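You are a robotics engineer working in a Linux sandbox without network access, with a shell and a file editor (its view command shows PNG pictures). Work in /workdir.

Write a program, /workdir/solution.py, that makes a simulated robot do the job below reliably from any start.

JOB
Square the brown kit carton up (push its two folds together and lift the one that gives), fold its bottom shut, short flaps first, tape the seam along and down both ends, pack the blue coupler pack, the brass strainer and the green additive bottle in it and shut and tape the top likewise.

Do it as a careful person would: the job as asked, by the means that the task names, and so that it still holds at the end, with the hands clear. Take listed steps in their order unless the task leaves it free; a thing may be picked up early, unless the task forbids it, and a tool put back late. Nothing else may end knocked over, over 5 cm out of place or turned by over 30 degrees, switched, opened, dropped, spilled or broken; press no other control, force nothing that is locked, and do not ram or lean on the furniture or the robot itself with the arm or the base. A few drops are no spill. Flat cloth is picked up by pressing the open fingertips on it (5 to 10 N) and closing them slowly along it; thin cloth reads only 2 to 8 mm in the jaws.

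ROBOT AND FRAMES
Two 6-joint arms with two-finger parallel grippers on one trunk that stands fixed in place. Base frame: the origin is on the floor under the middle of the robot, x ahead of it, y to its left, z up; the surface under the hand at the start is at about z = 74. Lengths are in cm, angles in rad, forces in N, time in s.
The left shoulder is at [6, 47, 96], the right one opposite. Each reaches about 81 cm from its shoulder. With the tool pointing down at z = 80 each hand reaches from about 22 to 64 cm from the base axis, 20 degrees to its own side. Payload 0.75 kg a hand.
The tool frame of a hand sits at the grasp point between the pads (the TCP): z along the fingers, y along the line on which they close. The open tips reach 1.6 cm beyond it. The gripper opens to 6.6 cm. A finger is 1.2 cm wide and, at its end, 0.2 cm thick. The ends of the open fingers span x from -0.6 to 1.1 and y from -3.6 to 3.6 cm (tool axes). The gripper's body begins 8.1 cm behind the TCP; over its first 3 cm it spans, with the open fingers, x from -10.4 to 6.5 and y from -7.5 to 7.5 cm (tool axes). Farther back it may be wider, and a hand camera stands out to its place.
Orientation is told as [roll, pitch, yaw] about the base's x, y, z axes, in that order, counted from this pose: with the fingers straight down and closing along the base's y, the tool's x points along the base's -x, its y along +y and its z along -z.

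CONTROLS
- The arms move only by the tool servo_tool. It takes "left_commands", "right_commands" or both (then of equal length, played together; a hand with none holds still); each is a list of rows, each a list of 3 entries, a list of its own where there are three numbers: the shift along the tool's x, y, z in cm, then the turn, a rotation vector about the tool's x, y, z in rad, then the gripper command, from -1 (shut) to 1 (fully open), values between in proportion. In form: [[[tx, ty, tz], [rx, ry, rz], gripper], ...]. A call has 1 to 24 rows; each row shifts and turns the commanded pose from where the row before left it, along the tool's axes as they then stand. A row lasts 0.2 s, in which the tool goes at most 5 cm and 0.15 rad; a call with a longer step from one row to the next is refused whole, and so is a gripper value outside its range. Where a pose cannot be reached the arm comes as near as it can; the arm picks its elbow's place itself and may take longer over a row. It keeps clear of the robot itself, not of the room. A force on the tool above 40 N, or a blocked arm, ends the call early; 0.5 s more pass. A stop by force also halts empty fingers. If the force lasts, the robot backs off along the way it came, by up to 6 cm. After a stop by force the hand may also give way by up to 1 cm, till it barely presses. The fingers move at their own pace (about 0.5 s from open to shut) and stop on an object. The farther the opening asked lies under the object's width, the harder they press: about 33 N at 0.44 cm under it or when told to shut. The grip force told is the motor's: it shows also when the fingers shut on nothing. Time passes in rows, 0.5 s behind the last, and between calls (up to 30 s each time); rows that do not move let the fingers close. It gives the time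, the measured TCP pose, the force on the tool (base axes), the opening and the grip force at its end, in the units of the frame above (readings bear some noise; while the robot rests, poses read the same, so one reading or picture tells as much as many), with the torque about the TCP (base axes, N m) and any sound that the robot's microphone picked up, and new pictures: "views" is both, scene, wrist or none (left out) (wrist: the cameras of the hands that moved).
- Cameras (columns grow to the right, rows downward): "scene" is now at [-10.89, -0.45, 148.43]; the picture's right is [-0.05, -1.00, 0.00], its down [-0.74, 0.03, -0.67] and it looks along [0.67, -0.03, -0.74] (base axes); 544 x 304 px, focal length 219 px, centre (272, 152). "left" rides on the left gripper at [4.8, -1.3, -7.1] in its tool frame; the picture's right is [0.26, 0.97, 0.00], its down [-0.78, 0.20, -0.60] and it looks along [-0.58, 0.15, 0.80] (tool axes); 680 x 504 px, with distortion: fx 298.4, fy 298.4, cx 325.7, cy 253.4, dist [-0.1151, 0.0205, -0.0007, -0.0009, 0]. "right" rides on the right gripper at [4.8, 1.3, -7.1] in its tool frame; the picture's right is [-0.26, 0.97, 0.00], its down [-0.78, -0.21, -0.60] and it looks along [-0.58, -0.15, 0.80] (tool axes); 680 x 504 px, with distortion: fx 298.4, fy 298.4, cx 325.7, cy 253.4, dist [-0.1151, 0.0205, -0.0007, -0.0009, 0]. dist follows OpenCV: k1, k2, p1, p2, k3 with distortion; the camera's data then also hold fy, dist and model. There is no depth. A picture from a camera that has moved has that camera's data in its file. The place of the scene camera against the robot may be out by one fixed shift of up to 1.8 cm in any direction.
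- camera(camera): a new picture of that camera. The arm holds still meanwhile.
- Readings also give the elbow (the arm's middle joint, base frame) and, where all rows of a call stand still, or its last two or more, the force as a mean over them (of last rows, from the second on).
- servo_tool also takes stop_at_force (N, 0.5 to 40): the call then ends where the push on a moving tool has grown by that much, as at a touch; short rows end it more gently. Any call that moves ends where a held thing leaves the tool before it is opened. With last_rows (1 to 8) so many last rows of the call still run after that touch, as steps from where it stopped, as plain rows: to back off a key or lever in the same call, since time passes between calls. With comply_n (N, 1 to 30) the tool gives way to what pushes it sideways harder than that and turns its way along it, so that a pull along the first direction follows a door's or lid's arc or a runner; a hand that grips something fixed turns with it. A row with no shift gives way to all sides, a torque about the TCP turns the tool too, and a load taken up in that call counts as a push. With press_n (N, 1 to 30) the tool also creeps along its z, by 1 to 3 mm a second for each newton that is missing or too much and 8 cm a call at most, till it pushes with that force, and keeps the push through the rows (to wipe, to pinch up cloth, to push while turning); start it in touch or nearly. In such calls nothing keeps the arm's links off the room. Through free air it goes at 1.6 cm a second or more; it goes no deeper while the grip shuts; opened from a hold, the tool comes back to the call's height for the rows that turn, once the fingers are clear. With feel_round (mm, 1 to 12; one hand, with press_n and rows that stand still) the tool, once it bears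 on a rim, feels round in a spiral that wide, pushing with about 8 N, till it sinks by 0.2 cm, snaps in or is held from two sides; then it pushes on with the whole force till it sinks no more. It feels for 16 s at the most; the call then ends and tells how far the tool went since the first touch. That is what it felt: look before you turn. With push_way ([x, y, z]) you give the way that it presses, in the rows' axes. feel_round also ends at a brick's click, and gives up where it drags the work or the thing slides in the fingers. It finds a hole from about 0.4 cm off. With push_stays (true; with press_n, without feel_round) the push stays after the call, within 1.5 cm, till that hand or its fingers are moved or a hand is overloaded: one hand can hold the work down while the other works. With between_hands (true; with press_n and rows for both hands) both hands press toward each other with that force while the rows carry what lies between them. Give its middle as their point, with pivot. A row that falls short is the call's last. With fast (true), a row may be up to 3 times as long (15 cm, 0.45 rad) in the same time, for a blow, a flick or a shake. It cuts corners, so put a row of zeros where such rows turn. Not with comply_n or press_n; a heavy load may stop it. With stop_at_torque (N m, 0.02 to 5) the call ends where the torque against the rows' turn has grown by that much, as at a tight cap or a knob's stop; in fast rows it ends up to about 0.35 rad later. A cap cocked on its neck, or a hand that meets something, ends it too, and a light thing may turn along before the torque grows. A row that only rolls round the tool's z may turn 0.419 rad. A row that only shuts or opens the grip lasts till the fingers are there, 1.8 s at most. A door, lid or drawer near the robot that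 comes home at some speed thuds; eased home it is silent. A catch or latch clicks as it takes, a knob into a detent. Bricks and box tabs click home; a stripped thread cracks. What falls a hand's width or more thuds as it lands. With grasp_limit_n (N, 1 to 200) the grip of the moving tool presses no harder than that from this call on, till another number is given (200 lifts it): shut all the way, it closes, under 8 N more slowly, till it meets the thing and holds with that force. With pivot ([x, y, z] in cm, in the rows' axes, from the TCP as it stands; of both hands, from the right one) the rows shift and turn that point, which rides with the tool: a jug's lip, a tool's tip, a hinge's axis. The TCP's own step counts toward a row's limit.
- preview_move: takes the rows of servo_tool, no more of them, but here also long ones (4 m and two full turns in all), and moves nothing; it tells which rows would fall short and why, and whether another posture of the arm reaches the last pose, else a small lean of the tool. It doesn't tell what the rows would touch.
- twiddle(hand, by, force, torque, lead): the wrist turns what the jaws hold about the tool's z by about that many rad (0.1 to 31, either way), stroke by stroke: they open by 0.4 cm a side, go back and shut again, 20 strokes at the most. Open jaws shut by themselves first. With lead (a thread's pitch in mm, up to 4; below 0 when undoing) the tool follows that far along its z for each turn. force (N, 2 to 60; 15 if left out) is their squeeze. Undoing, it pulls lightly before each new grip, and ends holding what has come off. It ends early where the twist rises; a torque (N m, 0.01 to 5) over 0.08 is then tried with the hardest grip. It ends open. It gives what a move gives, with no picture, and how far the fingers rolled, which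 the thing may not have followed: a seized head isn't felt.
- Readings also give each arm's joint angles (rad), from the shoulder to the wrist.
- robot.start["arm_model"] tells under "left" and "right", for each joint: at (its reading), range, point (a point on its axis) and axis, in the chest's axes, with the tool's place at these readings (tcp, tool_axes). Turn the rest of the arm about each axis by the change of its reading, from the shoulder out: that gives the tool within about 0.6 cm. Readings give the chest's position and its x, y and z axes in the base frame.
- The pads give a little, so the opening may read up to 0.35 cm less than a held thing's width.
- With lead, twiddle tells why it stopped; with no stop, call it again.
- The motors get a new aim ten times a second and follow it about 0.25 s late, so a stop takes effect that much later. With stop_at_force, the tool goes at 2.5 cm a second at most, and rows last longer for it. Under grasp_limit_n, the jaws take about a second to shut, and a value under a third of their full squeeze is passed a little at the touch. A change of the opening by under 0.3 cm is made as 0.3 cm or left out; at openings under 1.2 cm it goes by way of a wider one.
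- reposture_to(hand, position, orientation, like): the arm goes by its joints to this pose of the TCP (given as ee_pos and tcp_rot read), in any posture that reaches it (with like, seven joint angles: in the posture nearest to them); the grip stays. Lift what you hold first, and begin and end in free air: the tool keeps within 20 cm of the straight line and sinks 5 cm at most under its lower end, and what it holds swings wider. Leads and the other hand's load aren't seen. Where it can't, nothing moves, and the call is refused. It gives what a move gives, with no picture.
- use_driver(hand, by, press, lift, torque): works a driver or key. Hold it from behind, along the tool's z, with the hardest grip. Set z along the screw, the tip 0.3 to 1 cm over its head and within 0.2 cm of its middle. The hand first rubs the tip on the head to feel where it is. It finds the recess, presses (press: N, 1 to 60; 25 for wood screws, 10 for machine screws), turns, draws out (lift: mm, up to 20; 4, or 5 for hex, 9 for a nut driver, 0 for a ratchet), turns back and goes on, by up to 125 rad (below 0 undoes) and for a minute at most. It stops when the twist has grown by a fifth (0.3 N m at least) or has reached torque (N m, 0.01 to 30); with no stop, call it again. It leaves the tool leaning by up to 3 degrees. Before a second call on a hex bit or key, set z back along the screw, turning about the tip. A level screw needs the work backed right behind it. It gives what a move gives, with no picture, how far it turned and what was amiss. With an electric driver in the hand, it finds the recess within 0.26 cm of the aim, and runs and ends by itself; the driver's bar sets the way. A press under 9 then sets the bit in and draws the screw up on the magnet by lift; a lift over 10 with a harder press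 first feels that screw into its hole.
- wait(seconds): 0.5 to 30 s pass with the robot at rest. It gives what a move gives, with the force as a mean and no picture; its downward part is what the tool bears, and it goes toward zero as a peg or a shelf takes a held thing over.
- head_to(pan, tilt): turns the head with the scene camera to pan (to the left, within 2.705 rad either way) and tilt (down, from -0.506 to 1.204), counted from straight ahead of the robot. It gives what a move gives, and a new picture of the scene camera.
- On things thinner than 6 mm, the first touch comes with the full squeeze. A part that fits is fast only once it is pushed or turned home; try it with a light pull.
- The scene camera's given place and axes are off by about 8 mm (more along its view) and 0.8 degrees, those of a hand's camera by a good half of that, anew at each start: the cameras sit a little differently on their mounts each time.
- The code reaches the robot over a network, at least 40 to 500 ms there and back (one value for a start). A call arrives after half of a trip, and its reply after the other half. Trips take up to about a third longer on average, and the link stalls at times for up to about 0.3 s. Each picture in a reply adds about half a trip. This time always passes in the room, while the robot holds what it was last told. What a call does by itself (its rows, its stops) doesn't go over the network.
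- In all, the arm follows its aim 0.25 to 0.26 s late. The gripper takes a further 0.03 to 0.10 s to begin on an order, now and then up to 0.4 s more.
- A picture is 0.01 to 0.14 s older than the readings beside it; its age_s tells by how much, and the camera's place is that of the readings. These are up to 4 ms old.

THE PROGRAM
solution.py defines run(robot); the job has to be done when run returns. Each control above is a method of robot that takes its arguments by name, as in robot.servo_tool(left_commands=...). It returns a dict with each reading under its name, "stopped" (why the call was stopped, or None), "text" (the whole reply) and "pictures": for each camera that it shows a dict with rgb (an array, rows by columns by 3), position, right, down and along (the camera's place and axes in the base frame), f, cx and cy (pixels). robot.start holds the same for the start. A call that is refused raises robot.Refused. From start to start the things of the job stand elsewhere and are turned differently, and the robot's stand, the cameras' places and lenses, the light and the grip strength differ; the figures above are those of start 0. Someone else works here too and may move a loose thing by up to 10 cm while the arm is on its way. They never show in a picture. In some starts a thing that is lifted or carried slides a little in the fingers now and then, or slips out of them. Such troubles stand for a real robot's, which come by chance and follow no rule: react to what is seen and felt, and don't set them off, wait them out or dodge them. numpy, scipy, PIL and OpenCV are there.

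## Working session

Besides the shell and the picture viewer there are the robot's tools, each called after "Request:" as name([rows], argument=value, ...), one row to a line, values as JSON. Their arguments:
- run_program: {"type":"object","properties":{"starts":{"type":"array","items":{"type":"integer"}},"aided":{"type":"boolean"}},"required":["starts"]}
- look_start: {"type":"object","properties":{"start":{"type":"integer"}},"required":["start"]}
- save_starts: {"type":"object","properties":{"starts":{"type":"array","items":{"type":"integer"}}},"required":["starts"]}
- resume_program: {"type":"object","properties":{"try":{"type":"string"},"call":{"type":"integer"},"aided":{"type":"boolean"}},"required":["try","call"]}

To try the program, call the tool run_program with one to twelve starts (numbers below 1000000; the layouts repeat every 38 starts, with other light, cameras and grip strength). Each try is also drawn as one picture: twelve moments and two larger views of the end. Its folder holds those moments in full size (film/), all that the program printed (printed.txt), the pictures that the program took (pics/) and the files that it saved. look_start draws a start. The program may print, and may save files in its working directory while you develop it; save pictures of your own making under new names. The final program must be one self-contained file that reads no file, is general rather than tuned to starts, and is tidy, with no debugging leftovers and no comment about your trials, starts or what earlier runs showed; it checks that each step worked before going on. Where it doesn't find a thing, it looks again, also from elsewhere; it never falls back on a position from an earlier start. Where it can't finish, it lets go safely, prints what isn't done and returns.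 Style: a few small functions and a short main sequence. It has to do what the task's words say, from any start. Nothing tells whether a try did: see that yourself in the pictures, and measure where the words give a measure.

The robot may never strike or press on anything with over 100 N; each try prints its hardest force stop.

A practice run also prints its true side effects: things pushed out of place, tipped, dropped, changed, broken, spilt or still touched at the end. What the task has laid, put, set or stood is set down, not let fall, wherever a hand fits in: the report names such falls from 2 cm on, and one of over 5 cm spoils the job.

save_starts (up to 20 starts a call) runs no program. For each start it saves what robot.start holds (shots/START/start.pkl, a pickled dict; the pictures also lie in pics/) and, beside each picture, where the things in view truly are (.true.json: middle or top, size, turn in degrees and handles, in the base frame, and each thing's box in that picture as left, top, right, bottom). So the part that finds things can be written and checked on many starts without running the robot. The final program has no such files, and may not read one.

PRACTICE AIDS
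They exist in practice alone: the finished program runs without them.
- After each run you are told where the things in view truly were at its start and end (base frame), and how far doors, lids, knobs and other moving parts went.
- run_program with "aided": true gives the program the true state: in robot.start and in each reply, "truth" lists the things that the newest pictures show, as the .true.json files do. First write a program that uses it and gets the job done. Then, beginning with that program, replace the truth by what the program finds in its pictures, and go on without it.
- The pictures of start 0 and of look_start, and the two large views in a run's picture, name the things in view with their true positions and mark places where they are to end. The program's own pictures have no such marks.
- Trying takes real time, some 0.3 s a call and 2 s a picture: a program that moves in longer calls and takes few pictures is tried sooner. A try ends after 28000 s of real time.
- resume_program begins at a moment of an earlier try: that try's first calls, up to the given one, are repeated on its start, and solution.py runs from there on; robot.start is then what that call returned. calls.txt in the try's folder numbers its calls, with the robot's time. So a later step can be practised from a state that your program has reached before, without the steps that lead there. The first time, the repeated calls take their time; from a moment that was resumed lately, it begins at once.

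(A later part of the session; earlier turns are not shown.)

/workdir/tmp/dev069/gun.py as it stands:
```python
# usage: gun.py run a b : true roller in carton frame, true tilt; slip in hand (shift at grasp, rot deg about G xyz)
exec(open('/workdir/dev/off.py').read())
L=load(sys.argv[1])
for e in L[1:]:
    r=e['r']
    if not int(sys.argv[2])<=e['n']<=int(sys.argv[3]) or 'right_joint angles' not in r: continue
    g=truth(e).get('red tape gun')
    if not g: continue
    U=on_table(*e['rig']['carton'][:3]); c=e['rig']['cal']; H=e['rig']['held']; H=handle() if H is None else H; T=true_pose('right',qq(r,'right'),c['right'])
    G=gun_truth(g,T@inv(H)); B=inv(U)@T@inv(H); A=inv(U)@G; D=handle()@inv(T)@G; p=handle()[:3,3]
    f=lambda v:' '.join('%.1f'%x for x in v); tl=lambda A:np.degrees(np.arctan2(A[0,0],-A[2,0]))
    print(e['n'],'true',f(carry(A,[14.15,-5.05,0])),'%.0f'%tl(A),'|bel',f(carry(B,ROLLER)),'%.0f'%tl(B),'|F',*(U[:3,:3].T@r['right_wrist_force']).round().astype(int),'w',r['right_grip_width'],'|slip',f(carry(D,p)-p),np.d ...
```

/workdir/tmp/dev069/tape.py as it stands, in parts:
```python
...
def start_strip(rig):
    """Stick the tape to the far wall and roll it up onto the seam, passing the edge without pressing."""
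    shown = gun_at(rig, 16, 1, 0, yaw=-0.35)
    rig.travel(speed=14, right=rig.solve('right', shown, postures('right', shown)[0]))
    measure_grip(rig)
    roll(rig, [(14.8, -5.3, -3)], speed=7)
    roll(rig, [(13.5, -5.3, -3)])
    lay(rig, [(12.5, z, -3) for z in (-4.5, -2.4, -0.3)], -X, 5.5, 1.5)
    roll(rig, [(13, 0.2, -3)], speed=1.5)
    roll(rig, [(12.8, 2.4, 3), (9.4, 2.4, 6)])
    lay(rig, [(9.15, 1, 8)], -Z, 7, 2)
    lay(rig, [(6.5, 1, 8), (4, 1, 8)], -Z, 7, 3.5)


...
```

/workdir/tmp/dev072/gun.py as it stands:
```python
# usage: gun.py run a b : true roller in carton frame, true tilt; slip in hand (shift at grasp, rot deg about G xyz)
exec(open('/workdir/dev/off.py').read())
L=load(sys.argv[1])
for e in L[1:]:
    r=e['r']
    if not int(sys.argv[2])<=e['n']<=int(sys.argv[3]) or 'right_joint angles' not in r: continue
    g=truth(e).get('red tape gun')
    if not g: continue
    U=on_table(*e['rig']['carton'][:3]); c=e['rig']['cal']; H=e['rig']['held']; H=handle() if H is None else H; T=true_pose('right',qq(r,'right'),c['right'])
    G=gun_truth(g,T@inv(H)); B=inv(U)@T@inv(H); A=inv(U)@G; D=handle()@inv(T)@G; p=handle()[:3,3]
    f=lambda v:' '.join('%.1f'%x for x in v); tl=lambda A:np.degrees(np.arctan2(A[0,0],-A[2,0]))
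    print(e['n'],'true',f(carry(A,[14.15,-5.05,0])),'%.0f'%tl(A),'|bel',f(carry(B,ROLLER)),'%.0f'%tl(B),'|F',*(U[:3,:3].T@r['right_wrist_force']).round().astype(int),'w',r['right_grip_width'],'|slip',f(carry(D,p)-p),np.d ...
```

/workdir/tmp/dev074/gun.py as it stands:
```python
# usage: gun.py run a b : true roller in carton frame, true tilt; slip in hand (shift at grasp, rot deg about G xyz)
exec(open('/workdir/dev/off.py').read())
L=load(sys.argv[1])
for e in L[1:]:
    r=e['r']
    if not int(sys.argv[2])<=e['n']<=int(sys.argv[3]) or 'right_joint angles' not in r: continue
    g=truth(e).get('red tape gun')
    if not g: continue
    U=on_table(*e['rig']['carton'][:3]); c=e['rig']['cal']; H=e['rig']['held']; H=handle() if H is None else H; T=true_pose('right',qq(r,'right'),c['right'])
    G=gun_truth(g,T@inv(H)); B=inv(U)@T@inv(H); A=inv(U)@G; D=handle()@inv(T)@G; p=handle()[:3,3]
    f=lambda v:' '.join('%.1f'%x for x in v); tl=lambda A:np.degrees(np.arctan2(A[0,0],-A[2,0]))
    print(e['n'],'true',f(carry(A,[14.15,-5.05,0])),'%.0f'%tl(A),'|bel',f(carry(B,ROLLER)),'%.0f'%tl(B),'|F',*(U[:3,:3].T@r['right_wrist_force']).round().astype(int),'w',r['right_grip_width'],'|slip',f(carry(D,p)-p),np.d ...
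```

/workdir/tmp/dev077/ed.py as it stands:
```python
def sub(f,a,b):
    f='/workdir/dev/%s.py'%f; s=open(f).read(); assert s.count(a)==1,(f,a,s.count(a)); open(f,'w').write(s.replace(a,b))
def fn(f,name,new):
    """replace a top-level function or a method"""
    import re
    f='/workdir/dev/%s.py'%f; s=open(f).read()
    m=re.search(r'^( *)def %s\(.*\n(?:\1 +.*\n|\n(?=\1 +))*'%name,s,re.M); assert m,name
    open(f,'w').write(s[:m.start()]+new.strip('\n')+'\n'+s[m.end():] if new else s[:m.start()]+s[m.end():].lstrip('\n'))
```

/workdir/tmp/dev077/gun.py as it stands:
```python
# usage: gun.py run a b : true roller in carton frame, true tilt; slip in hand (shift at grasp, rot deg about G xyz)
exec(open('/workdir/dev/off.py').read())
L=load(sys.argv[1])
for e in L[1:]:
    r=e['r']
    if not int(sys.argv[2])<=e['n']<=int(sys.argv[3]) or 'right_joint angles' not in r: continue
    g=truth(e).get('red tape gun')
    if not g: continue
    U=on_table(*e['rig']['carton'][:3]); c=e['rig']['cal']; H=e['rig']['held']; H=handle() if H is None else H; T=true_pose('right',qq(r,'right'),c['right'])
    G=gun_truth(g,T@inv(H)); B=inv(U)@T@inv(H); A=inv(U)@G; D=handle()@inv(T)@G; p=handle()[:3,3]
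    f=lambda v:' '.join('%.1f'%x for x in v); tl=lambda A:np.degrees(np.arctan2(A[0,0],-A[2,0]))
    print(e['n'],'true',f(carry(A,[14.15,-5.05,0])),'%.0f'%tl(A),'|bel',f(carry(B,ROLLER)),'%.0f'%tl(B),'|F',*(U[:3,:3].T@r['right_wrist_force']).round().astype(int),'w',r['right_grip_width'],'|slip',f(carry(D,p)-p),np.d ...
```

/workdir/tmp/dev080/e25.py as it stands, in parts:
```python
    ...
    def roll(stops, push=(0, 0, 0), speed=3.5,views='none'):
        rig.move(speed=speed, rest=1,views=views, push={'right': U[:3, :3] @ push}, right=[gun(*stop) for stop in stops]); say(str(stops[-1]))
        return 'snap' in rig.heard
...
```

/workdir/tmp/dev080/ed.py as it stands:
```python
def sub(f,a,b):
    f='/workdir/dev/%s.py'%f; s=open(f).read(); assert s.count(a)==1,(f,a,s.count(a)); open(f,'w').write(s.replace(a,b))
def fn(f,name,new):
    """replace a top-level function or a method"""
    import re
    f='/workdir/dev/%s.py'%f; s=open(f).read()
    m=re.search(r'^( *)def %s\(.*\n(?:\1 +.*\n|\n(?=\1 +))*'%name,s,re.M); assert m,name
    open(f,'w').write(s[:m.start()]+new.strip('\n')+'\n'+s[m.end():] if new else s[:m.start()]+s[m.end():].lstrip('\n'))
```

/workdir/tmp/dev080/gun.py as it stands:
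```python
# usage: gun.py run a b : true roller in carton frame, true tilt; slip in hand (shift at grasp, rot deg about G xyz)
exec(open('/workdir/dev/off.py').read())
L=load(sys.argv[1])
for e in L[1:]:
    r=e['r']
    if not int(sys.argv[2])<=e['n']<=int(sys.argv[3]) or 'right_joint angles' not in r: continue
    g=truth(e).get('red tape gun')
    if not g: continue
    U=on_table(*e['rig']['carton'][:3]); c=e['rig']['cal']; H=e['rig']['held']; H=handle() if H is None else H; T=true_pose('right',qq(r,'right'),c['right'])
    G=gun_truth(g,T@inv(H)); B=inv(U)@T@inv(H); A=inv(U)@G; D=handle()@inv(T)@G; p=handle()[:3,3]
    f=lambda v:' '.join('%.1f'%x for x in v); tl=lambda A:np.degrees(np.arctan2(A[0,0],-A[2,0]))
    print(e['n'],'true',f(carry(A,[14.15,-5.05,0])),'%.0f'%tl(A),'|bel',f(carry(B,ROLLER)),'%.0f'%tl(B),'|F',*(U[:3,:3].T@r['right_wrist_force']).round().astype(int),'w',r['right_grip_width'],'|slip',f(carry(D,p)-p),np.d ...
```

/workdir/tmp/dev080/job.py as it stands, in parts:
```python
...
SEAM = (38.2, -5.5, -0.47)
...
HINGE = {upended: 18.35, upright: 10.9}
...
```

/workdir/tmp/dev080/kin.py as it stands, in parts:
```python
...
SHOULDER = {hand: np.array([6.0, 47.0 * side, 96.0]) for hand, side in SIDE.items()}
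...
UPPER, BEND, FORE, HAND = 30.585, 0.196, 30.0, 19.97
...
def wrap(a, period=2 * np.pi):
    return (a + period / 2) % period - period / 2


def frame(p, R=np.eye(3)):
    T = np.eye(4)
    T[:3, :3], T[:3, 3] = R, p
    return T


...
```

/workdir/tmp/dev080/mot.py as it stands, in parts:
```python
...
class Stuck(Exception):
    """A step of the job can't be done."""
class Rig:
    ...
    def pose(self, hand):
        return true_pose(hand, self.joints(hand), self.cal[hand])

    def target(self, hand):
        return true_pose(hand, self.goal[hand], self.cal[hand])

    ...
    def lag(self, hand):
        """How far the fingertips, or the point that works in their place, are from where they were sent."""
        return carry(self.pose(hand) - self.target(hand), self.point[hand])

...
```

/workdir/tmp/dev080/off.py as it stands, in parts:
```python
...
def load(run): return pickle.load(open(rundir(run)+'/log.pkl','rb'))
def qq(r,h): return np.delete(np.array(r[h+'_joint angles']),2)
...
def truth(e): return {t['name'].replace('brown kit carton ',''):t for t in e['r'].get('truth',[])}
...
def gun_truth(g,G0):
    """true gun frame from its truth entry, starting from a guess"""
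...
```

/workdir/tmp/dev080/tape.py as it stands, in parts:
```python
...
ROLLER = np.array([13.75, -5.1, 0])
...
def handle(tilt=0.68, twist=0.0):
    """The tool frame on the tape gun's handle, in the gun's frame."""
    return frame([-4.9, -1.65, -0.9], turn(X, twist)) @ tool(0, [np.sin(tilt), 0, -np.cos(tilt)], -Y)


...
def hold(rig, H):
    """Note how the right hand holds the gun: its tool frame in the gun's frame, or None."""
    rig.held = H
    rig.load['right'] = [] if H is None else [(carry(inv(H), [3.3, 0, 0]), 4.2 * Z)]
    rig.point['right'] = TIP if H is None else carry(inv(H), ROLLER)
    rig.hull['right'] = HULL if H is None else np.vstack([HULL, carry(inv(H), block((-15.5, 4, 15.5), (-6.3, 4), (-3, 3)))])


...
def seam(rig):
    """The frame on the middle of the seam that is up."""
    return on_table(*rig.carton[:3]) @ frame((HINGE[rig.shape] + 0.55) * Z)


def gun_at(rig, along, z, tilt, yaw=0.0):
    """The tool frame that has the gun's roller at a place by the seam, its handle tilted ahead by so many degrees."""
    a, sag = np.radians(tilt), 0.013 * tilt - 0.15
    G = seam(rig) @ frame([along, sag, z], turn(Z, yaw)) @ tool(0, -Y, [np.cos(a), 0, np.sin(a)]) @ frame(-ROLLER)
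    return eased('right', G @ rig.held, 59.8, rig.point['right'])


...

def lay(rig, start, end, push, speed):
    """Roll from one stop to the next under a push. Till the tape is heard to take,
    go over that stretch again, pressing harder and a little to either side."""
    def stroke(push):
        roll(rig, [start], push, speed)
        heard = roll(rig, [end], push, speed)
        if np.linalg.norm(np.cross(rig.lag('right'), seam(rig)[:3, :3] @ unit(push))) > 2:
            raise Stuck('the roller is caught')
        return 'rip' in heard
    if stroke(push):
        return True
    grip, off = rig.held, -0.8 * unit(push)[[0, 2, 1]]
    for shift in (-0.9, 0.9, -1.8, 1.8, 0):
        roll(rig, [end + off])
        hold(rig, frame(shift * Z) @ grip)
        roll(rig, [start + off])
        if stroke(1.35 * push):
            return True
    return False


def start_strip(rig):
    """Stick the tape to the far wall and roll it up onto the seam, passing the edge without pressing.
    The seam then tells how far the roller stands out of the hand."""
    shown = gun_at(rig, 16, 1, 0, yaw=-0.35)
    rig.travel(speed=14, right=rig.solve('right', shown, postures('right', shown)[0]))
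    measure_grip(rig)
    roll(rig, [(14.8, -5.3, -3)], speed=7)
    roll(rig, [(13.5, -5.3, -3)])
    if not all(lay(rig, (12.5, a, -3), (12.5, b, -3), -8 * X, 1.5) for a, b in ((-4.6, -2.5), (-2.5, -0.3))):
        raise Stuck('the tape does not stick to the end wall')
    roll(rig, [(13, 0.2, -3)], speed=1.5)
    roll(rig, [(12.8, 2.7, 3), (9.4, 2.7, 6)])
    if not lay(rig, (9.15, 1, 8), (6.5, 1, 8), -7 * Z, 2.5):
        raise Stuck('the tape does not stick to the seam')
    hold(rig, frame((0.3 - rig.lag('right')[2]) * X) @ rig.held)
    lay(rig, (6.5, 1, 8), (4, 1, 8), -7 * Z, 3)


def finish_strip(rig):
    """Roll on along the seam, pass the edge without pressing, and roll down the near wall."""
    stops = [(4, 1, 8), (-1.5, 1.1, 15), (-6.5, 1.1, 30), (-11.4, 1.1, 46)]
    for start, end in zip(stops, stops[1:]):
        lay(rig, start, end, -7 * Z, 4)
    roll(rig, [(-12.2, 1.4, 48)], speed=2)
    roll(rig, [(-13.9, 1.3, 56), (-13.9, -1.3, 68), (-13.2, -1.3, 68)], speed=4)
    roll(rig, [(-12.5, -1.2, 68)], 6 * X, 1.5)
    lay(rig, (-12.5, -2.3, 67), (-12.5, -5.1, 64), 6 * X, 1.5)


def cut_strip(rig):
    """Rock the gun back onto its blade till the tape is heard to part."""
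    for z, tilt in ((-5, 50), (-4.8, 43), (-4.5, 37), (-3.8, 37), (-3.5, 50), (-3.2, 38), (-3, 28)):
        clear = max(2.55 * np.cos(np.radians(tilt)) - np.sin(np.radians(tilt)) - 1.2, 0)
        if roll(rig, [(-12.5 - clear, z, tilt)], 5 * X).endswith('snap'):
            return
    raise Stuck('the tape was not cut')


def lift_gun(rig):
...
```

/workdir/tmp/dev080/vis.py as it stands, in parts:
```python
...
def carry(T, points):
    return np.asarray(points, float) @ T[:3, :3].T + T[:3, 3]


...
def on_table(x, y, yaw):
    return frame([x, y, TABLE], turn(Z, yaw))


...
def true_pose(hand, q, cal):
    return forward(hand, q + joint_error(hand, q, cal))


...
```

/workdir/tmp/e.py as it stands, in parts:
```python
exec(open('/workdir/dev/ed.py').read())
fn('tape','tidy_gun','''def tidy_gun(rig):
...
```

```bash
cd /workdir
python3 dev/gun.py 81.207 196 232; python3 tmp/r7.py 'runs/081_start207' ; python3 tmp/r7.py 'runs/081_start212'; cat tmp/r7.py
```

```text
197 true 15.5 -1.1 14.6 -2 |bel 14.8 -0.1 14.0 -3 |F -5 -6 -8 w 2.18 |slip -1.1 0.4 0.3 [ 1 13  0] 
198 true 14.3 -1.3 13.7 -3 |bel 13.6 -0.2 13.0 -3 |F 5 7 -2 w 2.18 |slip -1.1 0.3 0.3 [-2 13  1] 
199 true 12.4 -0.8 14.3 -2 |bel 11.0 0.2 13.9 -5 |F 10 5 -3 w 2.2 |slip -1.0 0.3 0.3 [ 1 13  3] rip
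200 true 12.3 -1.0 17.0 -2 |bel 10.8 0.1 16.6 -5 |F 4 -2 -4 w 2.2 |slip -1.0 0.3 0.4 [ 0 13  3] rip
201 true 12.3 -1.0 17.0 -2 |bel 10.8 0.1 16.6 -5 |F 3 -4 -5 w 2.2 |slip -1.0 0.3 0.4 [ 0 13  4] 
202 true 11.5 -1.0 19.6 -2 |bel 10.1 0.4 19.2 -6 |F -3 -7 -8 w 2.2 |slip -1.0 0.3 0.4 [-1 13  3] 
203 true 14.3 -1.3 19.3 -1 |bel 13.3 -0.1 18.9 -3 |F 2 1 -3 w 2.2 |slip -0.9 0.3 0.4 [-1 13  2] 
204 true 14.4 -0.3 17.3 -1 |bel 13.3 -0.1 16.9 -3 |F 2 2 -2 w 2.2 |slip -0.9 0.4 0.3 [-1 13  2] 
205 true 12.3 0.2 16.2 -1 |bel 10.1 0.4 16.2 -6 |F 12 8 1 w 2.23 |slip -0.9 0.3 0.3 [ 1 13  5] snap, rip
206 true 11.5 0.5 19.4 -1 |bel 9.2 0.6 19.5 -7 |F 3 -2 -1 w 2.27 |slip -0.9 0.3 0.3 [ 2 13  6] rip, rip
207 true 13.8 -0.3 19.9 -1 |bel 12.8 -0.2 19.6 -3 |F -6 -7 -10 w 2.2 |slip -0.8 0.3 0.3 [ 0 13  2] 
208 true 10.5 -0.4 21.6 7 |bel 9.6 -0.0 21.3 6 |F 5 9 0 w 2.2 |slip -0.7 0.4 0.4 [ 0 13  1] 
209 true 10.4 -0.5 20.0 10 |bel 9.3 -0.1 19.7 8 |F 2 5 2 w 2.2 |slip -0.5 0.5 0.4 [ 0 13  2] 
210 true 7.9 -0.6 20.0 10 |bel 6.8 -0.2 19.7 9 |F 4 6 5 w 2.2 |slip -0.5 0.6 0.4 [ 0 13  1] rip
211 true 7.9 -0.6 20.0 10 |bel 6.8 -0.2 20.1 9 |F 3 5 7 w 2.2 |slip -0.6 0.6 0.4 [ 0 13  1] 
212 true 5.6 -0.7 20.0 10 |bel 4.5 -0.1 20.2 9 |F 3 6 6 w 2.18 |slip -0.5 0.6 0.4 [-2 13  2] rip
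213 true 5.4 -0.7 20.0 10 |bel 4.4 -0.1 20.2 9 |F 3 4 5 w 2.18 |slip -0.5 0.6 0.4 [-2 13  1] 
214 true 5.5 -0.7 20.0 10 |bel 4.4 -0.1 20.1 9 |F 2 5 6 w 2.18 |slip -0.6 0.5 0.5 [-2 13  2] 
215 true 5.5 -0.7 20.0 10 |bel 4.4 -0.1 20.2 9 |F 2 3 4 w 2.18 |slip -0.5 0.5 0.4 [-2 13  2] 
216 true 0.0 -0.3 20.0 17 |bel -1.2 0.1 20.1 16 |F 2 5 6 w 2.18 |slip -0.4 0.8 0.4 [ 2 13  1] rip, rip
217 true 0.2 -0.3 20.0 17 |bel -1.2 0.1 20.2 16 |F 1 6 5 w 2.18 |slip -0.3 0.7 0.4 [ 1 13  1] 
218 true -4.7 -0.5 20.1 31 |bel -6.3 0.1 19.9 31 |F 2 -5 0 w 2.18 |slip -0.2 1.1 0.4 [ 0 12  1] rip, rip
219 true -4.7 -0.5 20.1 31 |bel -6.3 0.1 20.0 31 |F 2 -4 0 w 2.18 |slip -0.1 1.0 0.4 [ 0 12  1] 
220 true -9.7 -0.2 20.1 47 |bel -11.5 0.3 19.6 46 |F 4 -4 -1 w 2.18 |slip 0.0 1.3 0.2 [ 1 12  1] rip
221 true -10.7 -0.2 20.6 47 |bel -12.2 0.3 20.3 48 |F 3 -5 -6 w 2.18 |slip 0.1 1.3 0.2 [ 1 13  0] 
222 true -12.4 0.2 19.4 68 |bel -14.1 1.0 18.6 68 |F -10 5 2 w 2.18 |slip 0.4 1.3 0.0 [ 0 11  0] rip
223 true -12.2 0.0 19.4 67 |bel -13.5 1.1 19.0 69 |F -18 6 3 w 2.2 |slip 0.4 1.3 0.0 [ 1 10 -2] 
224 true -12.3 0.2 19.4 67 |bel -13.5 1.4 19.1 69 |F -19 5 7 w 2.2 |slip 0.4 1.3 0.0 [ 1 10 -2] 
225 true -12.1 0.1 19.5 69 |bel -13.9 2.0 18.2 68 |F -20 4 12 w 2.2 |slip 0.3 1.3 -0.0 [0 7 1] 
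226 true -9.6 -1.0 19.6 71 |bel -11.4 1.4 17.8 68 |F -6 2 6 w 2.23 |slip 0.2 1.2 -0.0 [0 6 3] 
227 true -9.4 -1.1 19.5 71 |bel -11.3 1.3 17.8 68 |F -1 0 -1 w 2.21 |slip 0.3 1.3 -0.1 [1 6 3] 
228 true -14.8 -1.9 20.0 67 |bel -15.9 0.7 19.2 68 |F 5 -6 -5 w 2.18 |slip 0.3 1.3 -0.0 [ 0  6 -1] 
229 true 1.1 -30.0 21.8 30 |bel 0.1 -27.6 22.3 31 |F -1 3 -2 w 2.18 |slip 0.4 0.7 -0.0 [0 6 0] snap
230 true 10.3 -10.3 23.9 -58 |bel 11.8 -10.7 22.4 -43 |F 1 0 -2 w 2.18 |slip -0.4 -0.3 -0.3 [0 6 0] 
231 true 48.5 -47.2 11.5 93 |bel 47.4 -47.8 9.6 86 |F 1 -1 -3 w 2.2 |slip 0.5 -0.1 -0.1 [0 7 0] 
232 true 48.8 -47.1 2.9 88 |bel 47.4 -47.9 -0.5 75 |F -5 -1 0 w 2.18 |slip 0.5 -0.1 0.0 [1 3 0] 

81.207 e cy0.6 -0.6(w-2) -0.6(w-1) -0.5!(w-0) 0.7(w-2) 1.0(w-3) | -0.0! -0.1 -0.1 0.3 0.1 0.4 | 0.6!(w-2) 
81.207 e cy0.6 0.1(w-1) 0.3(w-1) 0.6(w-4) | 0.3 -0.4 -0.3 -0.4 -0.2 -0.1 | 0.5!(w-3)
81.212 e cy0.1 0.6(w-4) 0.3(w-3) 0.0(w-0) | -0.2! 0.0 -0.1 0.0 -0.3 -0.2 | -0.4(w-3) -0.5!(w-3) 0.5!(w-3) 0.3(w-4) 
81.212 r cy0.1 -0.5(w4) -0.2(w-1) -0.3(w1) | -0.2 -0.3 -0.5 -0.6 -0.4 -0.2 | -0.0(w-2) -0.1(w-2) 
81.212 r cy0.1 -0.1(w1) -0.2(w2) -0.2(w4) | -0.5 -0.6 -0.4 -1.0 -0.8 -0.6 | -0.6(w-2) -0.8(w-3)exec(open('/workdir/dev/off.py').read())
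for d in sorted(sum((glob.glob(a) for a in sys.argv[1:]),[])):
    L=pickle.load(open(d+'/log.pkl','rb')); o=[]; last=None; pz=None
    for e in L[1:]:
        st=e['rig']; r=e['r']; t=truth(e)
        if st['held'] is None or 'right_commands' not in e['kw'] or np.linalg.norm(st['push']['right'])<5.2 or 'red tape gun' not in t: continue
        B=on_table(*st['carton'][:3]); i=t.get('inside'); c=t.get('brown kit carton')
        if not c: continue
        yaw=st['carton'][2]+wrap(np.radians(c['yaw'])-st['carton'][2],np.pi); U=on_table(0,0,yaw); cc=np.array(c['centre']); side=np.sign(carry(inv(B),cc)[1])
        U[:2,3]=(cc-side*7.68*U[:3,1])[:2]; U[2,3]+=HINGE[globals()[st['shape']]]+.55
        T=true_pose('right',qq(r,'right'),st['cal']['right']); G=gun_truth(t['red tape gun'],T@inv(st['held'])); G[0,3]-=.5; A=inv(U)@G
        p=carry(A,[14.15,-5.05,0]); k=tuple((U[:3,:3].T@unit(st['push']['right'])).round().astype(int))
        if k!=last: o.append('\n%s %s cy%.1f'%(d[6:].replace('_start','.'),st['shape'][2],(inv(U)@B)[1,3]) if k==(-1,0,0) or last is None else '|'); pz=None
        if pz is None or np.linalg.norm(p-pz)>1.5 or 'heard' in r: o.append('%.1f'%p[1]+('' if 'rip' in r.get('heard','') else '!')+('(w%.0f)'%np.degrees(np.arcsin(A[0,2])) if k[0] else ''))
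        last=k; pz=p
    print(*o,end='')
```

```bash
cd /workdir; cat > tmp/r8.py <<'E'
# true roller (along, z rel. seam) minus target at key stops: far first press, far top, top, corner, near end; lag
exec(open('/workdir/dev/off.py').read())
out=[]
for d in sorted(sum((glob.glob(a) for a in sys.argv[1:]),[])):
    L=pickle.load(open(d+'/log.pkl','rb')); rows=[]
    for e in L[1:]:
        st=e['rig']; r=e['r']; t=truth(e)
        if st['held'] is None or 'right_commands' not in e['kw'] or 'red tape gun' not in t: continue
        B=on_table(*st['carton'][:3]); c=t.get('brown kit carton')
        if not c: continue
        yaw=st['carton'][2]+wrap(np.radians(c['yaw'])-st['carton'][2],np.pi); U=on_table(0,0,yaw); cc=np.array(c['centre']); side=np.sign(carry(inv(B),cc)[1])
        U[:2,3]=(cc-side*7.68*U[:3,1])[:2]; h=HINGE[globals()[st['shape']]]+.55; U[2,3]+=h; B[2,3]+=h
        T=true_pose('right',qq(r,'right'),st['cal']['right']); G=gun_truth(t['red tape gun'],T@inv(st['held'])); G[0,3]-=.5; A=inv(U)@G
        W=inv(B)@true_pose('right',st['goal']['right'],st['cal']['right'])@inv(st['held'])
        tl=lambda A:np.degrees(np.arctan2(A[0,0],-A[2,0]))
        rows.append(dict(n=e['n'],shape=st['shape'][2],true=carry(A,[14.15,-5.05,0]),want=carry(W,ROLLER),bel=carry(inv(B)@T@inv(st['held']),ROLLER),tt=tl(A),wt=tl(W),push=B[:3,:3].T@st['push']['right'],heard=r.get('heard',''),F=B[:3,:3].T@r['right_wrist_force'],held=st['held']))
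    out.append((d[6:].replace('_start','.'),rows))
pickle.dump(out,open('tmp/r8.pkl','wb'))
E
python3 tmp/r8.py 'runs/07[2347]*' 'runs/081*'; cat > tmp/r9.py <<'E'
import pickle,numpy as np
np.set_printoptions(suppress=True,precision=1,linewidth=200)
R=[]
for name,rows in pickle.load(open('tmp/r8.pkl','rb')):
    for i,r in enumerate(rows):
        if abs(r['want'][0]+13.2)<.2 and abs(r['want'][2]+1.3)<.2 and i+3<len(rows):
            e=rows[i+3]; p=rows[i+1]
            R.append((name+r['shape'],r['n'],[r['true'][0],r['true'][2],(r['bel']-r['want'])[0],(r['bel']-r['want'])[2],(p['bel']-p['want'])[0],e['true'][0],e['true'][2],(e['bel']-e['want'])[0],(e['bel']-e['want'])[2],e['tt']],[x['heard'].count('rip') for x in rows[i-1:i+4]]))
A=np.array([r[2] for r in R]); print(len(A)); print(np.percentile(A,[0,5,25,50,75,95,100],axis=0))
for r in sorted(R,key=lambda r:-r[2][6])[:14]+sorted(R,key=lambda r:r[2][6])[:6]: print(r[0],r[1],np.array(r[2]),r[3])
E
python3 tmp/r9.py
```

```text
84
[[-14.   -1.5  -0.9  -0.3  -1.  -13.1  -7.1  -1.4  -0.2  57.4]
 [-13.6  -1.2  -0.3   0.   -0.1 -13.   -6.6   0.2   0.   57.9]
 [-13.3  -1.   -0.2   0.3   0.1 -12.9  -6.2   0.5   0.2  59.6]
 [-12.9  -0.8  -0.1   0.4   0.4 -12.4  -5.9   0.6   0.3  61. ]
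 [-12.5  -0.5  -0.    0.5   0.5 -12.2  -5.4   0.8   0.5  61.7]
 [-12.2  -0.2   0.1   0.7   0.7 -12.   -5.    1.    0.7  62.9]
 [-11.6   0.5   0.2   1.    1.1 -11.5   0.7   1.4   4.4  69.7]]
81.207e 313 [-11.7   0.5  -0.8   1.   -0.9 -11.6   0.7  -1.3   4.4  69.7] [0, 0, 0, 0, 0]
81.207e 222 [-11.6   0.5  -0.9   1.   -1.  -11.5   0.6  -1.4   4.4  69.1] [0, 1, 0, 0, 0]
81.222r 356 [-13.1  -0.2  -0.3   0.6  -0.  -12.9  -4.7   0.4   0.7  60.9] [0, 0, 1, 1, 1]
74.75r 357 [-13.4  -0.5  -0.2   0.6  -0.  -12.8  -5.    0.2   0.6  62.9] [0, 0, 1, 1, 1]
77.81r 378 [-13.4  -0.3  -0.3   0.7   0.1 -12.8  -5.    0.3   0.6  62.8] [0, 0, 1, 1, 1]
73.69e 170 [-12.2  -0.3  -0.1   0.6   0.2 -12.   -5.2   0.4   0.7  61.1] [0, 0, 1, 1, 1]
77.86r 362 [-13.1  -0.6  -0.1   0.5  -0.  -12.8  -5.2   0.2   0.5  62.9] [0, 0, 1, 1, 1]
74.71r 374 [-13.5  -0.9  -0.1   0.5   0.2 -12.8  -5.3   0.3   0.5  63.5] [0, 0, 1, 0, 1]
72.54r 375 [-13.8  -0.8  -0.2   0.5   0.4 -12.8  -5.3   0.8   0.4  62.8] [0, 0, 1, 1, 1]
81.219r 365 [-13.1  -0.3  -0.    0.5   0.3 -12.9  -5.3   0.5   0.4  62.3] [0, 0, 1, 1, 1]
73.67r 400 [-13.6  -0.7   0.1   0.4   0.4 -13.   -5.3   0.6   0.3  62.8] [0, 0, 1, 1, 1]
73.69r 348 [-13.1  -0.   -0.1   0.7   0.1 -12.9  -5.3   0.5   0.6  60.4] [0, 0, 1, 1, 1]
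77.83r 448 [-13.3  -0.1  -0.    0.7   0.4 -12.8  -5.3   0.7   0.5  61. ] [0, 0, 1, 1, 1]
74.128r 377 [-13.3  -0.2  -0.    0.8   0.5 -13.1  -5.3   0.7   0.7  60.3] [0, 0, 1, 0, 1]
77.83e 181 [-12.3  -1.4  -0.1   0.2   0.3 -12.2  -7.1   0.6   0.   57.8] [0, 0, 1, 1, 0]
73.66r 410 [-12.9  -0.4  -0.    0.5   0.8 -12.9  -7.1   1.1   0.2  57.7] [0, 0, 1, 1, 0]
73.64e 189 [-12.2  -1.2   0.1   0.    0.5 -12.2  -6.8   0.8  -0.2  59.6] [0, 0, 1, 0, 1]
81.218e 201 [-12.3  -1.   -0.    0.1   0.5 -12.2  -6.7   0.6   0.2  58.3] [0, 0, 1, 0, 1]
81.210r 372 [-13.3  -0.8  -0.2   0.4   0.6 -12.9  -6.6   0.7   0.3  59.1] [0, 0, 1, 0, 2]
81.212e 180 [-12.6  -0.9  -0.2   0.4   0.5 -12.1  -6.6   0.9   0.2  59.6] [0, 0, 1, 0, 0]
```

```bash
cd /workdir; cat > tmp/r10.py <<'E'
import pickle,sys,numpy as np
np.set_printoptions(suppress=True,precision=1,linewidth=200)
D=dict(pickle.load(open('tmp/r8.pkl','rb')))
f=lambda v:' '.join('%.1f'%x for x in v)
for r in D[sys.argv[1]]:
    if int(sys.argv[2])<=r['n']<=int(sys.argv[3]): print(r['n'],'want',f(r['want'][::2]),'%.0f'%r['wt'],'lag',f(r['bel']-r['want']),'true',f(r['true']),'%.0f'%r['tt'],'F',*r['F'].round().astype(int),r['heard'])
E
python3 tmp/r10.py 81.212 180 194; python3 tmp/r10.py 81.212 376 388;  python3 tmp/r10.py 81.222 356 363
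```

```text
180 want -13.2 -1.3 68 lag -0.2 -0.0 0.4 true -12.6 0.4 -0.9 68 F -3 3 -5 
181 want -12.5 -1.2 68 lag 0.5 -0.3 -0.0 true -12.1 -0.4 -2.5 65 F -9 6 -5 rip
182 want -12.5 -2.3 67 lag 0.7 -0.3 0.5 true -12.1 -0.4 -3.2 63 F -6 2 -3 
183 want -12.5 -5.1 64 lag 0.9 -0.3 0.2 true -12.1 -0.5 -6.6 60 F -8 5 -4 
184 want -13.3 -5.1 64 lag 0.1 -0.2 0.5 true -13.8 -0.3 -6.3 58 F 4 -5 -4 
185 want -13.3 -2.3 67 lag -0.0 -0.3 0.3 true -13.8 0.6 -3.7 61 F 4 -5 -5 
186 want -12.5 -2.3 67 lag 0.9 -0.3 0.3 true -12.1 0.5 -4.0 62 F -8 4 -5 
187 want -12.5 -5.1 64 lag 1.2 -0.3 0.5 true -12.0 0.3 -6.6 60 F -8 6 -4 rip
188 want -12.5 -5.0 50 lag 1.6 -0.3 0.2 true -12.0 0.2 -6.4 46 F -5 7 -5 
189 want -12.5 -4.8 43 lag 1.7 -0.3 0.2 true -12.2 -0.1 -6.1 39 F -5 6 -4 
190 want -12.7 -4.5 37 lag 1.8 -0.3 0.2 true -12.5 0.0 -5.6 33 F -4 6 -3 
191 want -12.7 -3.8 37 lag 1.8 -0.4 0.0 true -12.5 -0.1 -5.1 33 F -1 0 -7 
192 want -12.5 -3.5 50 lag 1.7 -0.5 0.7 true -12.2 -0.0 -4.5 45 F 2 -5 -5 
193 want -12.7 -3.2 38 lag 1.9 -0.2 0.2 true -12.4 0.1 -4.4 34 F -3 5 -4 
194 want -13.1 -3.0 28 lag 2.1 -0.2 0.0 true -12.9 0.1 -4.1 24 F -2 4 -4 
376 want -1.5 1.1 15 lag 0.3 -0.1 0.3 true -1.5 -0.6 1.2 16 F 1 5 5 
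377 want -6.5 1.1 30 lag 0.5 -0.0 0.2 true -5.9 -0.4 1.3 32 F 3 -4 1 rip, rip
378 want -6.5 1.1 30 lag 0.5 -0.1 0.2 true -5.9 -0.4 1.3 32 F 2 -4 1 
379 want -11.4 1.1 46 lag 0.1 -0.0 -0.0 true -11.2 -0.2 1.2 47 F 4 -5 0 rip
380 want -12.2 1.4 48 lag 0.1 -0.1 0.3 true -12.2 -0.1 1.7 48 F 5 -6 -4 
381 want -13.2 -1.3 68 lag -0.1 -0.1 0.5 true -13.3 0.3 -0.6 68 F -3 3 -3 
382 want -12.5 -1.2 68 lag 0.7 -0.3 -0.0 true -13.0 -0.0 -3.0 63 F -7 5 -6 rip
383 want -12.5 -2.3 67 lag 0.8 -0.3 0.3 true -12.7 -0.0 -3.5 63 F -8 4 -4 
384 want -12.5 -5.1 64 lag 0.8 -0.3 0.3 true -12.8 -0.1 -6.3 60 F -9 6 -6 snap, rip
385 want -12.5 -5.0 50 lag 1.3 -0.3 -0.0 true -12.9 -0.3 -6.4 46 F -7 6 -5 
386 want -12.5 -4.8 43 lag 1.2 -0.2 -0.0 true -12.9 -0.5 -6.0 40 F -7 6 -6 snap
387 want -16.0 -3.8 43 lag 0.0 -0.0 0.5 true -17.6 -0.0 -4.4 38 F 4 -6 -5 
388 want 2.3 10.6 30 lag 0.0 0.2 -0.0 true 0.2 -26.4 9.6 25 F -2 2 -2 
356 want -13.2 -1.3 68 lag -0.3 -0.1 0.6 true -13.1 1.1 -0.2 67 F -3 3 -4 
357 want -12.5 -1.2 68 lag -0.0 -0.2 0.0 true -12.8 0.9 -1.2 65 F -10 4 -5 rip
358 want -12.5 -2.3 67 lag 0.1 -0.2 0.6 true -12.8 0.9 -1.8 65 F -8 0 -2 rip
359 want -12.5 -5.1 64 lag 0.4 -0.2 0.7 true -12.9 0.8 -4.7 61 F -6 0 -2 rip
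360 want -12.5 -5.0 50 lag 0.8 -0.3 0.1 true -12.8 0.8 -5.4 46 F -6 4 -6 snap, rip, snap, rip
361 want -12.5 -4.8 43 lag 0.7 -0.4 -0.0 true -13.0 0.7 -5.3 39 F -7 3 -7 snap
362 want -16.0 -3.8 43 lag 0.1 -0.0 0.3 true -17.2 1.1 -3.7 37 F 3 -5 -4 
363 want 1.3 10.6 30 lag 0.1 -0.1 -0.0 true 0.7 -26.1 10.1 26 F -2 1 -2 
```

```bash
cd /workdir; python3 - <<'E'
exec(open('dev/ed.py').read())
sub('tape','''def lay(rig, start''','''def feel(rig, way, level):
    """Correct how far the roller stands out of the hand: it presses one way on a face at a known level."""
    S = seam(rig)
    beyond = carry(inv(S) @ rig.pose('right'), rig.point['right']) @ way - level
    gun = inv(S) @ rig.target('right') @ inv(rig.held)
    hold(rig, frame(beyond * way @ gun[:3, :3]) @ rig.held)


def lay(rig, start''')
sub('tape',"    hold(rig, frame((0.3 - rig.lag('right')[2]) * X) @ rig.held)\n","    feel(rig, -Z, -1.3)\n")
sub('tape','''onto the seam, passing the edge without pressing.
    The seam then tells how far the roller stands out of the hand."""''','''onto the seam, passing the edge without pressing."""''')
sub('tape','''    roll(rig, [(-13.9, 1.3, 56), (-13.9, -1.3, 68), (-13.2, -1.3, 68)], speed=4)
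    roll(rig, [(-12.5, -1.2, 68)], 6 * X, 1.5)
''','''    roll(rig, [(-14.8, 1.5, 56), (-14.8, -1.3, 68), (-14.1, -1.3, 68)], speed=4)
    for along in (-13.4, -12.5, -12.5):
        roll(rig, [(along, -1.2, 68)], 6 * X, 1.5)
        feel(rig, X, -12.15)
''')
fn('tape','cut_strip','''
def cut_strip(rig):
    """Rock the gun back onto its blade, harder and harder, till the tape is heard to part."""
    for k, (z, tilt) in enumerate(((-5, 50), (-4.8, 43), (-4.5, 37), (-3.8, 37), (-3.5, 50), (-3.2, 38), (-3, 28))):
        clear = max(2.55 * np.cos(np.radians(tilt)) - np.sin(np.radians(tilt)) - 1.2, 0)
        if roll(rig, [(-12.5 - clear, z, tilt)], (5 + 0.5 * k) * X).endswith('snap'):
            return
    raise Stuck('the tape was not cut')
''')
E
python3 - <<'E'
exec(open('/workdir/dev/off.py').read())
class R: pass
for shape in (upended,upright):
  for c in (SEAM,(39.5,-4,-0.55),(37,-7,-.35)):
    r=R(); r.load={};r.point={};r.hull={}; r.carton=np.array(c); r.shape=shape; hold(r,handle(.85)); o=[]
    for st in ((-13.9,1.3,56),(-14.8,1.5,56),(-13.9,-1.3,68),(-14.8,-1.3,68),(-12.5,-5.1,64)):
        T=gun_at(r,*st); A=inv(seam(r))@T@inv(r.held); o.append((round(float(np.degrees(np.arccos(-A[1,2])))),round(float(np.linalg.norm(carry(T,-HAND*Z)-SHOULDER['right'])),1)))
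    print(shape.__name__,c,o)
E
cat dev/e26.py
```

```text
upended (38.2, -5.5, -0.47) [(0, 53.7), (0, 54.3), (0, 53.7), (0, 54.3), (0, 51.7)]
def main(rig,spy):
    def say(tag):
        g=spy.truth['red tape gun']; T=rig.pose('right'); c=np.array(g['centre']); t=np.radians(g['tilt'])
        G=frame(c+[.5,0,0],turn(Z,np.radians(g['yaw']))@turn(Y,t*np.sign(g['handles'][0][2]-c[2]))); H=inv(G)@T
        print(tag,H[[0,2],3].round(2),'%.0f'%np.degrees(np.arctan2(H[0,2],-H[2,2])),rig.width('right'),rig.reply.get('heard',''),end=' ; ')
    rig.grip['right']=1; rig.travel(right=REST); rig.travel(right=over_gun(rig,rig.home)[0],views='wrist')
    for x,z,tilt in ((-4.9,-.9,.68),(-5.7,-.9,.68),(-4.9,-1.3,.68),(-4.9,-.4,.68),(-3.7,-.9,.68)):
        g=spy.truth['red tape gun']; G=frame(np.add(g['centre'],[.2,0,0]),turn(Z,np.radians(g['yaw'])))
        grasp=frame(G[:3,:3]@[x+4.9,0,z+.9])@over_gun(rig,G)[1]
        rig.move(speed=8,rest=1,right=grasp); rig.trim('right'); rig.jaws(right=0); hold(rig,handle()); print('\n',x,z,end=': '); say('g')
        rig.move(speed=6,right=frame(5.5*Z)@grasp); say('up')
        for k in range(4): rig.reply=spy.wait(seconds=8); say('')
        rig.attempt(speed=6,rest=1,right=grasp); hold(rig,None); rig.jaws(right=6.6); rig.move(speed=6,right=frame(5.5*Z)@grasp,views='wrist')<stdin>:7: RuntimeWarning: invalid value encountered in arccos
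Traceback (most recent call last):
  File "<stdin>", line 7, in <module>
ValueError: cannot convert float NaN to integer
```

```bash
cd /workdir; LAST=4 ./mk -r 81.207 157 main
```

```text
resume runs/081_start207 157
[4@158] [end@243]
band 0.0 0.0
dry done
```

Request:
resume_program(try="081_start207", call=157, aided=true)

```text
start 207: the program ran to its end; ended at 527 s after 88 calls; force stops 1, the hardest at 40 N; side effects: none; picture: runs/082_start207/film.png
truly, at the start (base frame, cm): brown kit carton middle [50.9, -18.9, 74.2], turned -68.0 degrees; blue coupler pack middle [49.8, 19.0, 75.7], turned 82.0 degrees; brown kit carton inside top [46.3, -20.8, 81.8], turned -68.0 degrees; brass strainer middle [44.6, 0.1, 75.2], turned -58.0 degrees; green additive bottle middle [32.7, -7.4, 77.9], turned -50.0 degrees; brown kit carton back bottom flap middle [47.8, -36.3, 75.1], turned to 0.0 degrees (shut 90.0, open 0.0); brown kit carton back wall middle [56.5, -32.8, 75.1], turned to 178.0 degrees (shut 90.0, open 0.0); brown kit carton left bottom flap middle [41.2, -19.0, 74.8], turned to 0.0 degrees (shut 90.0, open 0.0); brown kit carton left wall middle [49.6, -15.6, 74.8], turned to 2.0 degrees (shut 90.0, open 0.0); brown kit carton front bottom flap middle [42.2, -22.4, 74.2], turned to 0.0 degrees (shut 90.0, open 0.0); red tape gun middle [46.4, -63.8, 76.9], turned 5.0 degrees; brown kit carton left top flap middle [57.9, -12.3, 74.8], turned to 0.0 degrees (shut 90.0, open 0.0); brown kit carton back top flap middle [65.2, -29.3, 75.1], turned to 0.0 degrees (shut 90.0, open 0.0); brown kit carton front top flap middle [59.6, -15.4, 74.2], turned to 0.0 degrees (shut 90.0, open 0.0)
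truly, at the end (base frame, cm): brown kit carton middle [34.0, -11.7, 87.1], turned -25.0 degrees; blue coupler pack middle [45.7, 36.0, 75.7], turned 90.0 degrees; brown kit carton inside top [37.3, -4.7, 92.1], turned -25.0 degrees; brass strainer middle [34.1, 35.9, 75.2], turned 0.0 degrees; green additive bottle middle [56.3, 35.6, 77.9], turned -1.0 degrees; red tape gun middle [48.0, -64.7, 76.9], turned 8.0 degrees; brown kit carton front bottom flap middle [35.7, -8.2, 92.7], turned to 90.5 degrees (shut 90.0, open 0.0); brown kit carton right bottom flap middle [44.2, -7.8, 92.2], turned to 92.0 degrees (shut 90.0, open 0.0); brown kit carton right wall middle [47.6, -9.5, 87.1], turned to 88.2 degrees (shut 90.0, open 0.0); brown kit carton front top flap middle [34.1, -11.6, 77.8], turned to 0.6 degrees (shut 90.0, open 0.0); brown kit carton back bottom flap middle [39.3, -1.4, 92.7], turned to 90.4 degrees (shut 90.0, open 0.0); brown kit carton left bottom flap middle [30.7, -1.8, 91.7], turned to 99.3 degrees (shut 90.0, open 0.0); brown kit carton right top flap middle [47.6, -9.5, 78.2], turned to 0.0 degrees (shut 90.0, open 0.0)
truly, parts that move: brown kit carton back bottom flap turns from 90 (shut) to 0 (open) degrees: 0 at the start, -3.3 to 90.4 on the way, 90.4 at the end; brown kit carton back wall turns from 90 (shut) to 0 (open) degrees: 178 at the start, 45 to 178 on the way, 91.8 at the end; brown kit carton left bottom flap turns from 90 (shut) to 0 (open) degrees: 0 at the start, -0.6 to 163.9 on the way, 99.3 at the end; brown kit carton left wall turns from 90 (shut) to 0 (open) degrees: 2 at the start, 2 to 135 on the way, 88.2 at the end; brown kit carton front bottom flap turns from 90 (shut) to 0 (open) degrees: 0 at the start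, 0 to 90.6 on the way, 90.5 at the end; brown kit carton left top flap turns from 90 (shut) to 0 (open) degrees: 0 at the start, -0.9 to 0 on the way, -0.9 at the end; brown kit carton back top flap turns from 90 (shut) to 0 (open) degrees: 0 at the start, -1.3 to 0.8 on the way, 0.8 at the end; brown kit carton front top flap turns from 90 (shut) to 0 (open) degrees: 0 at the start, 0 to 3.2 on the way, 0.6 at the end
[4@158] [end@245]
band 0.0 0.75
```

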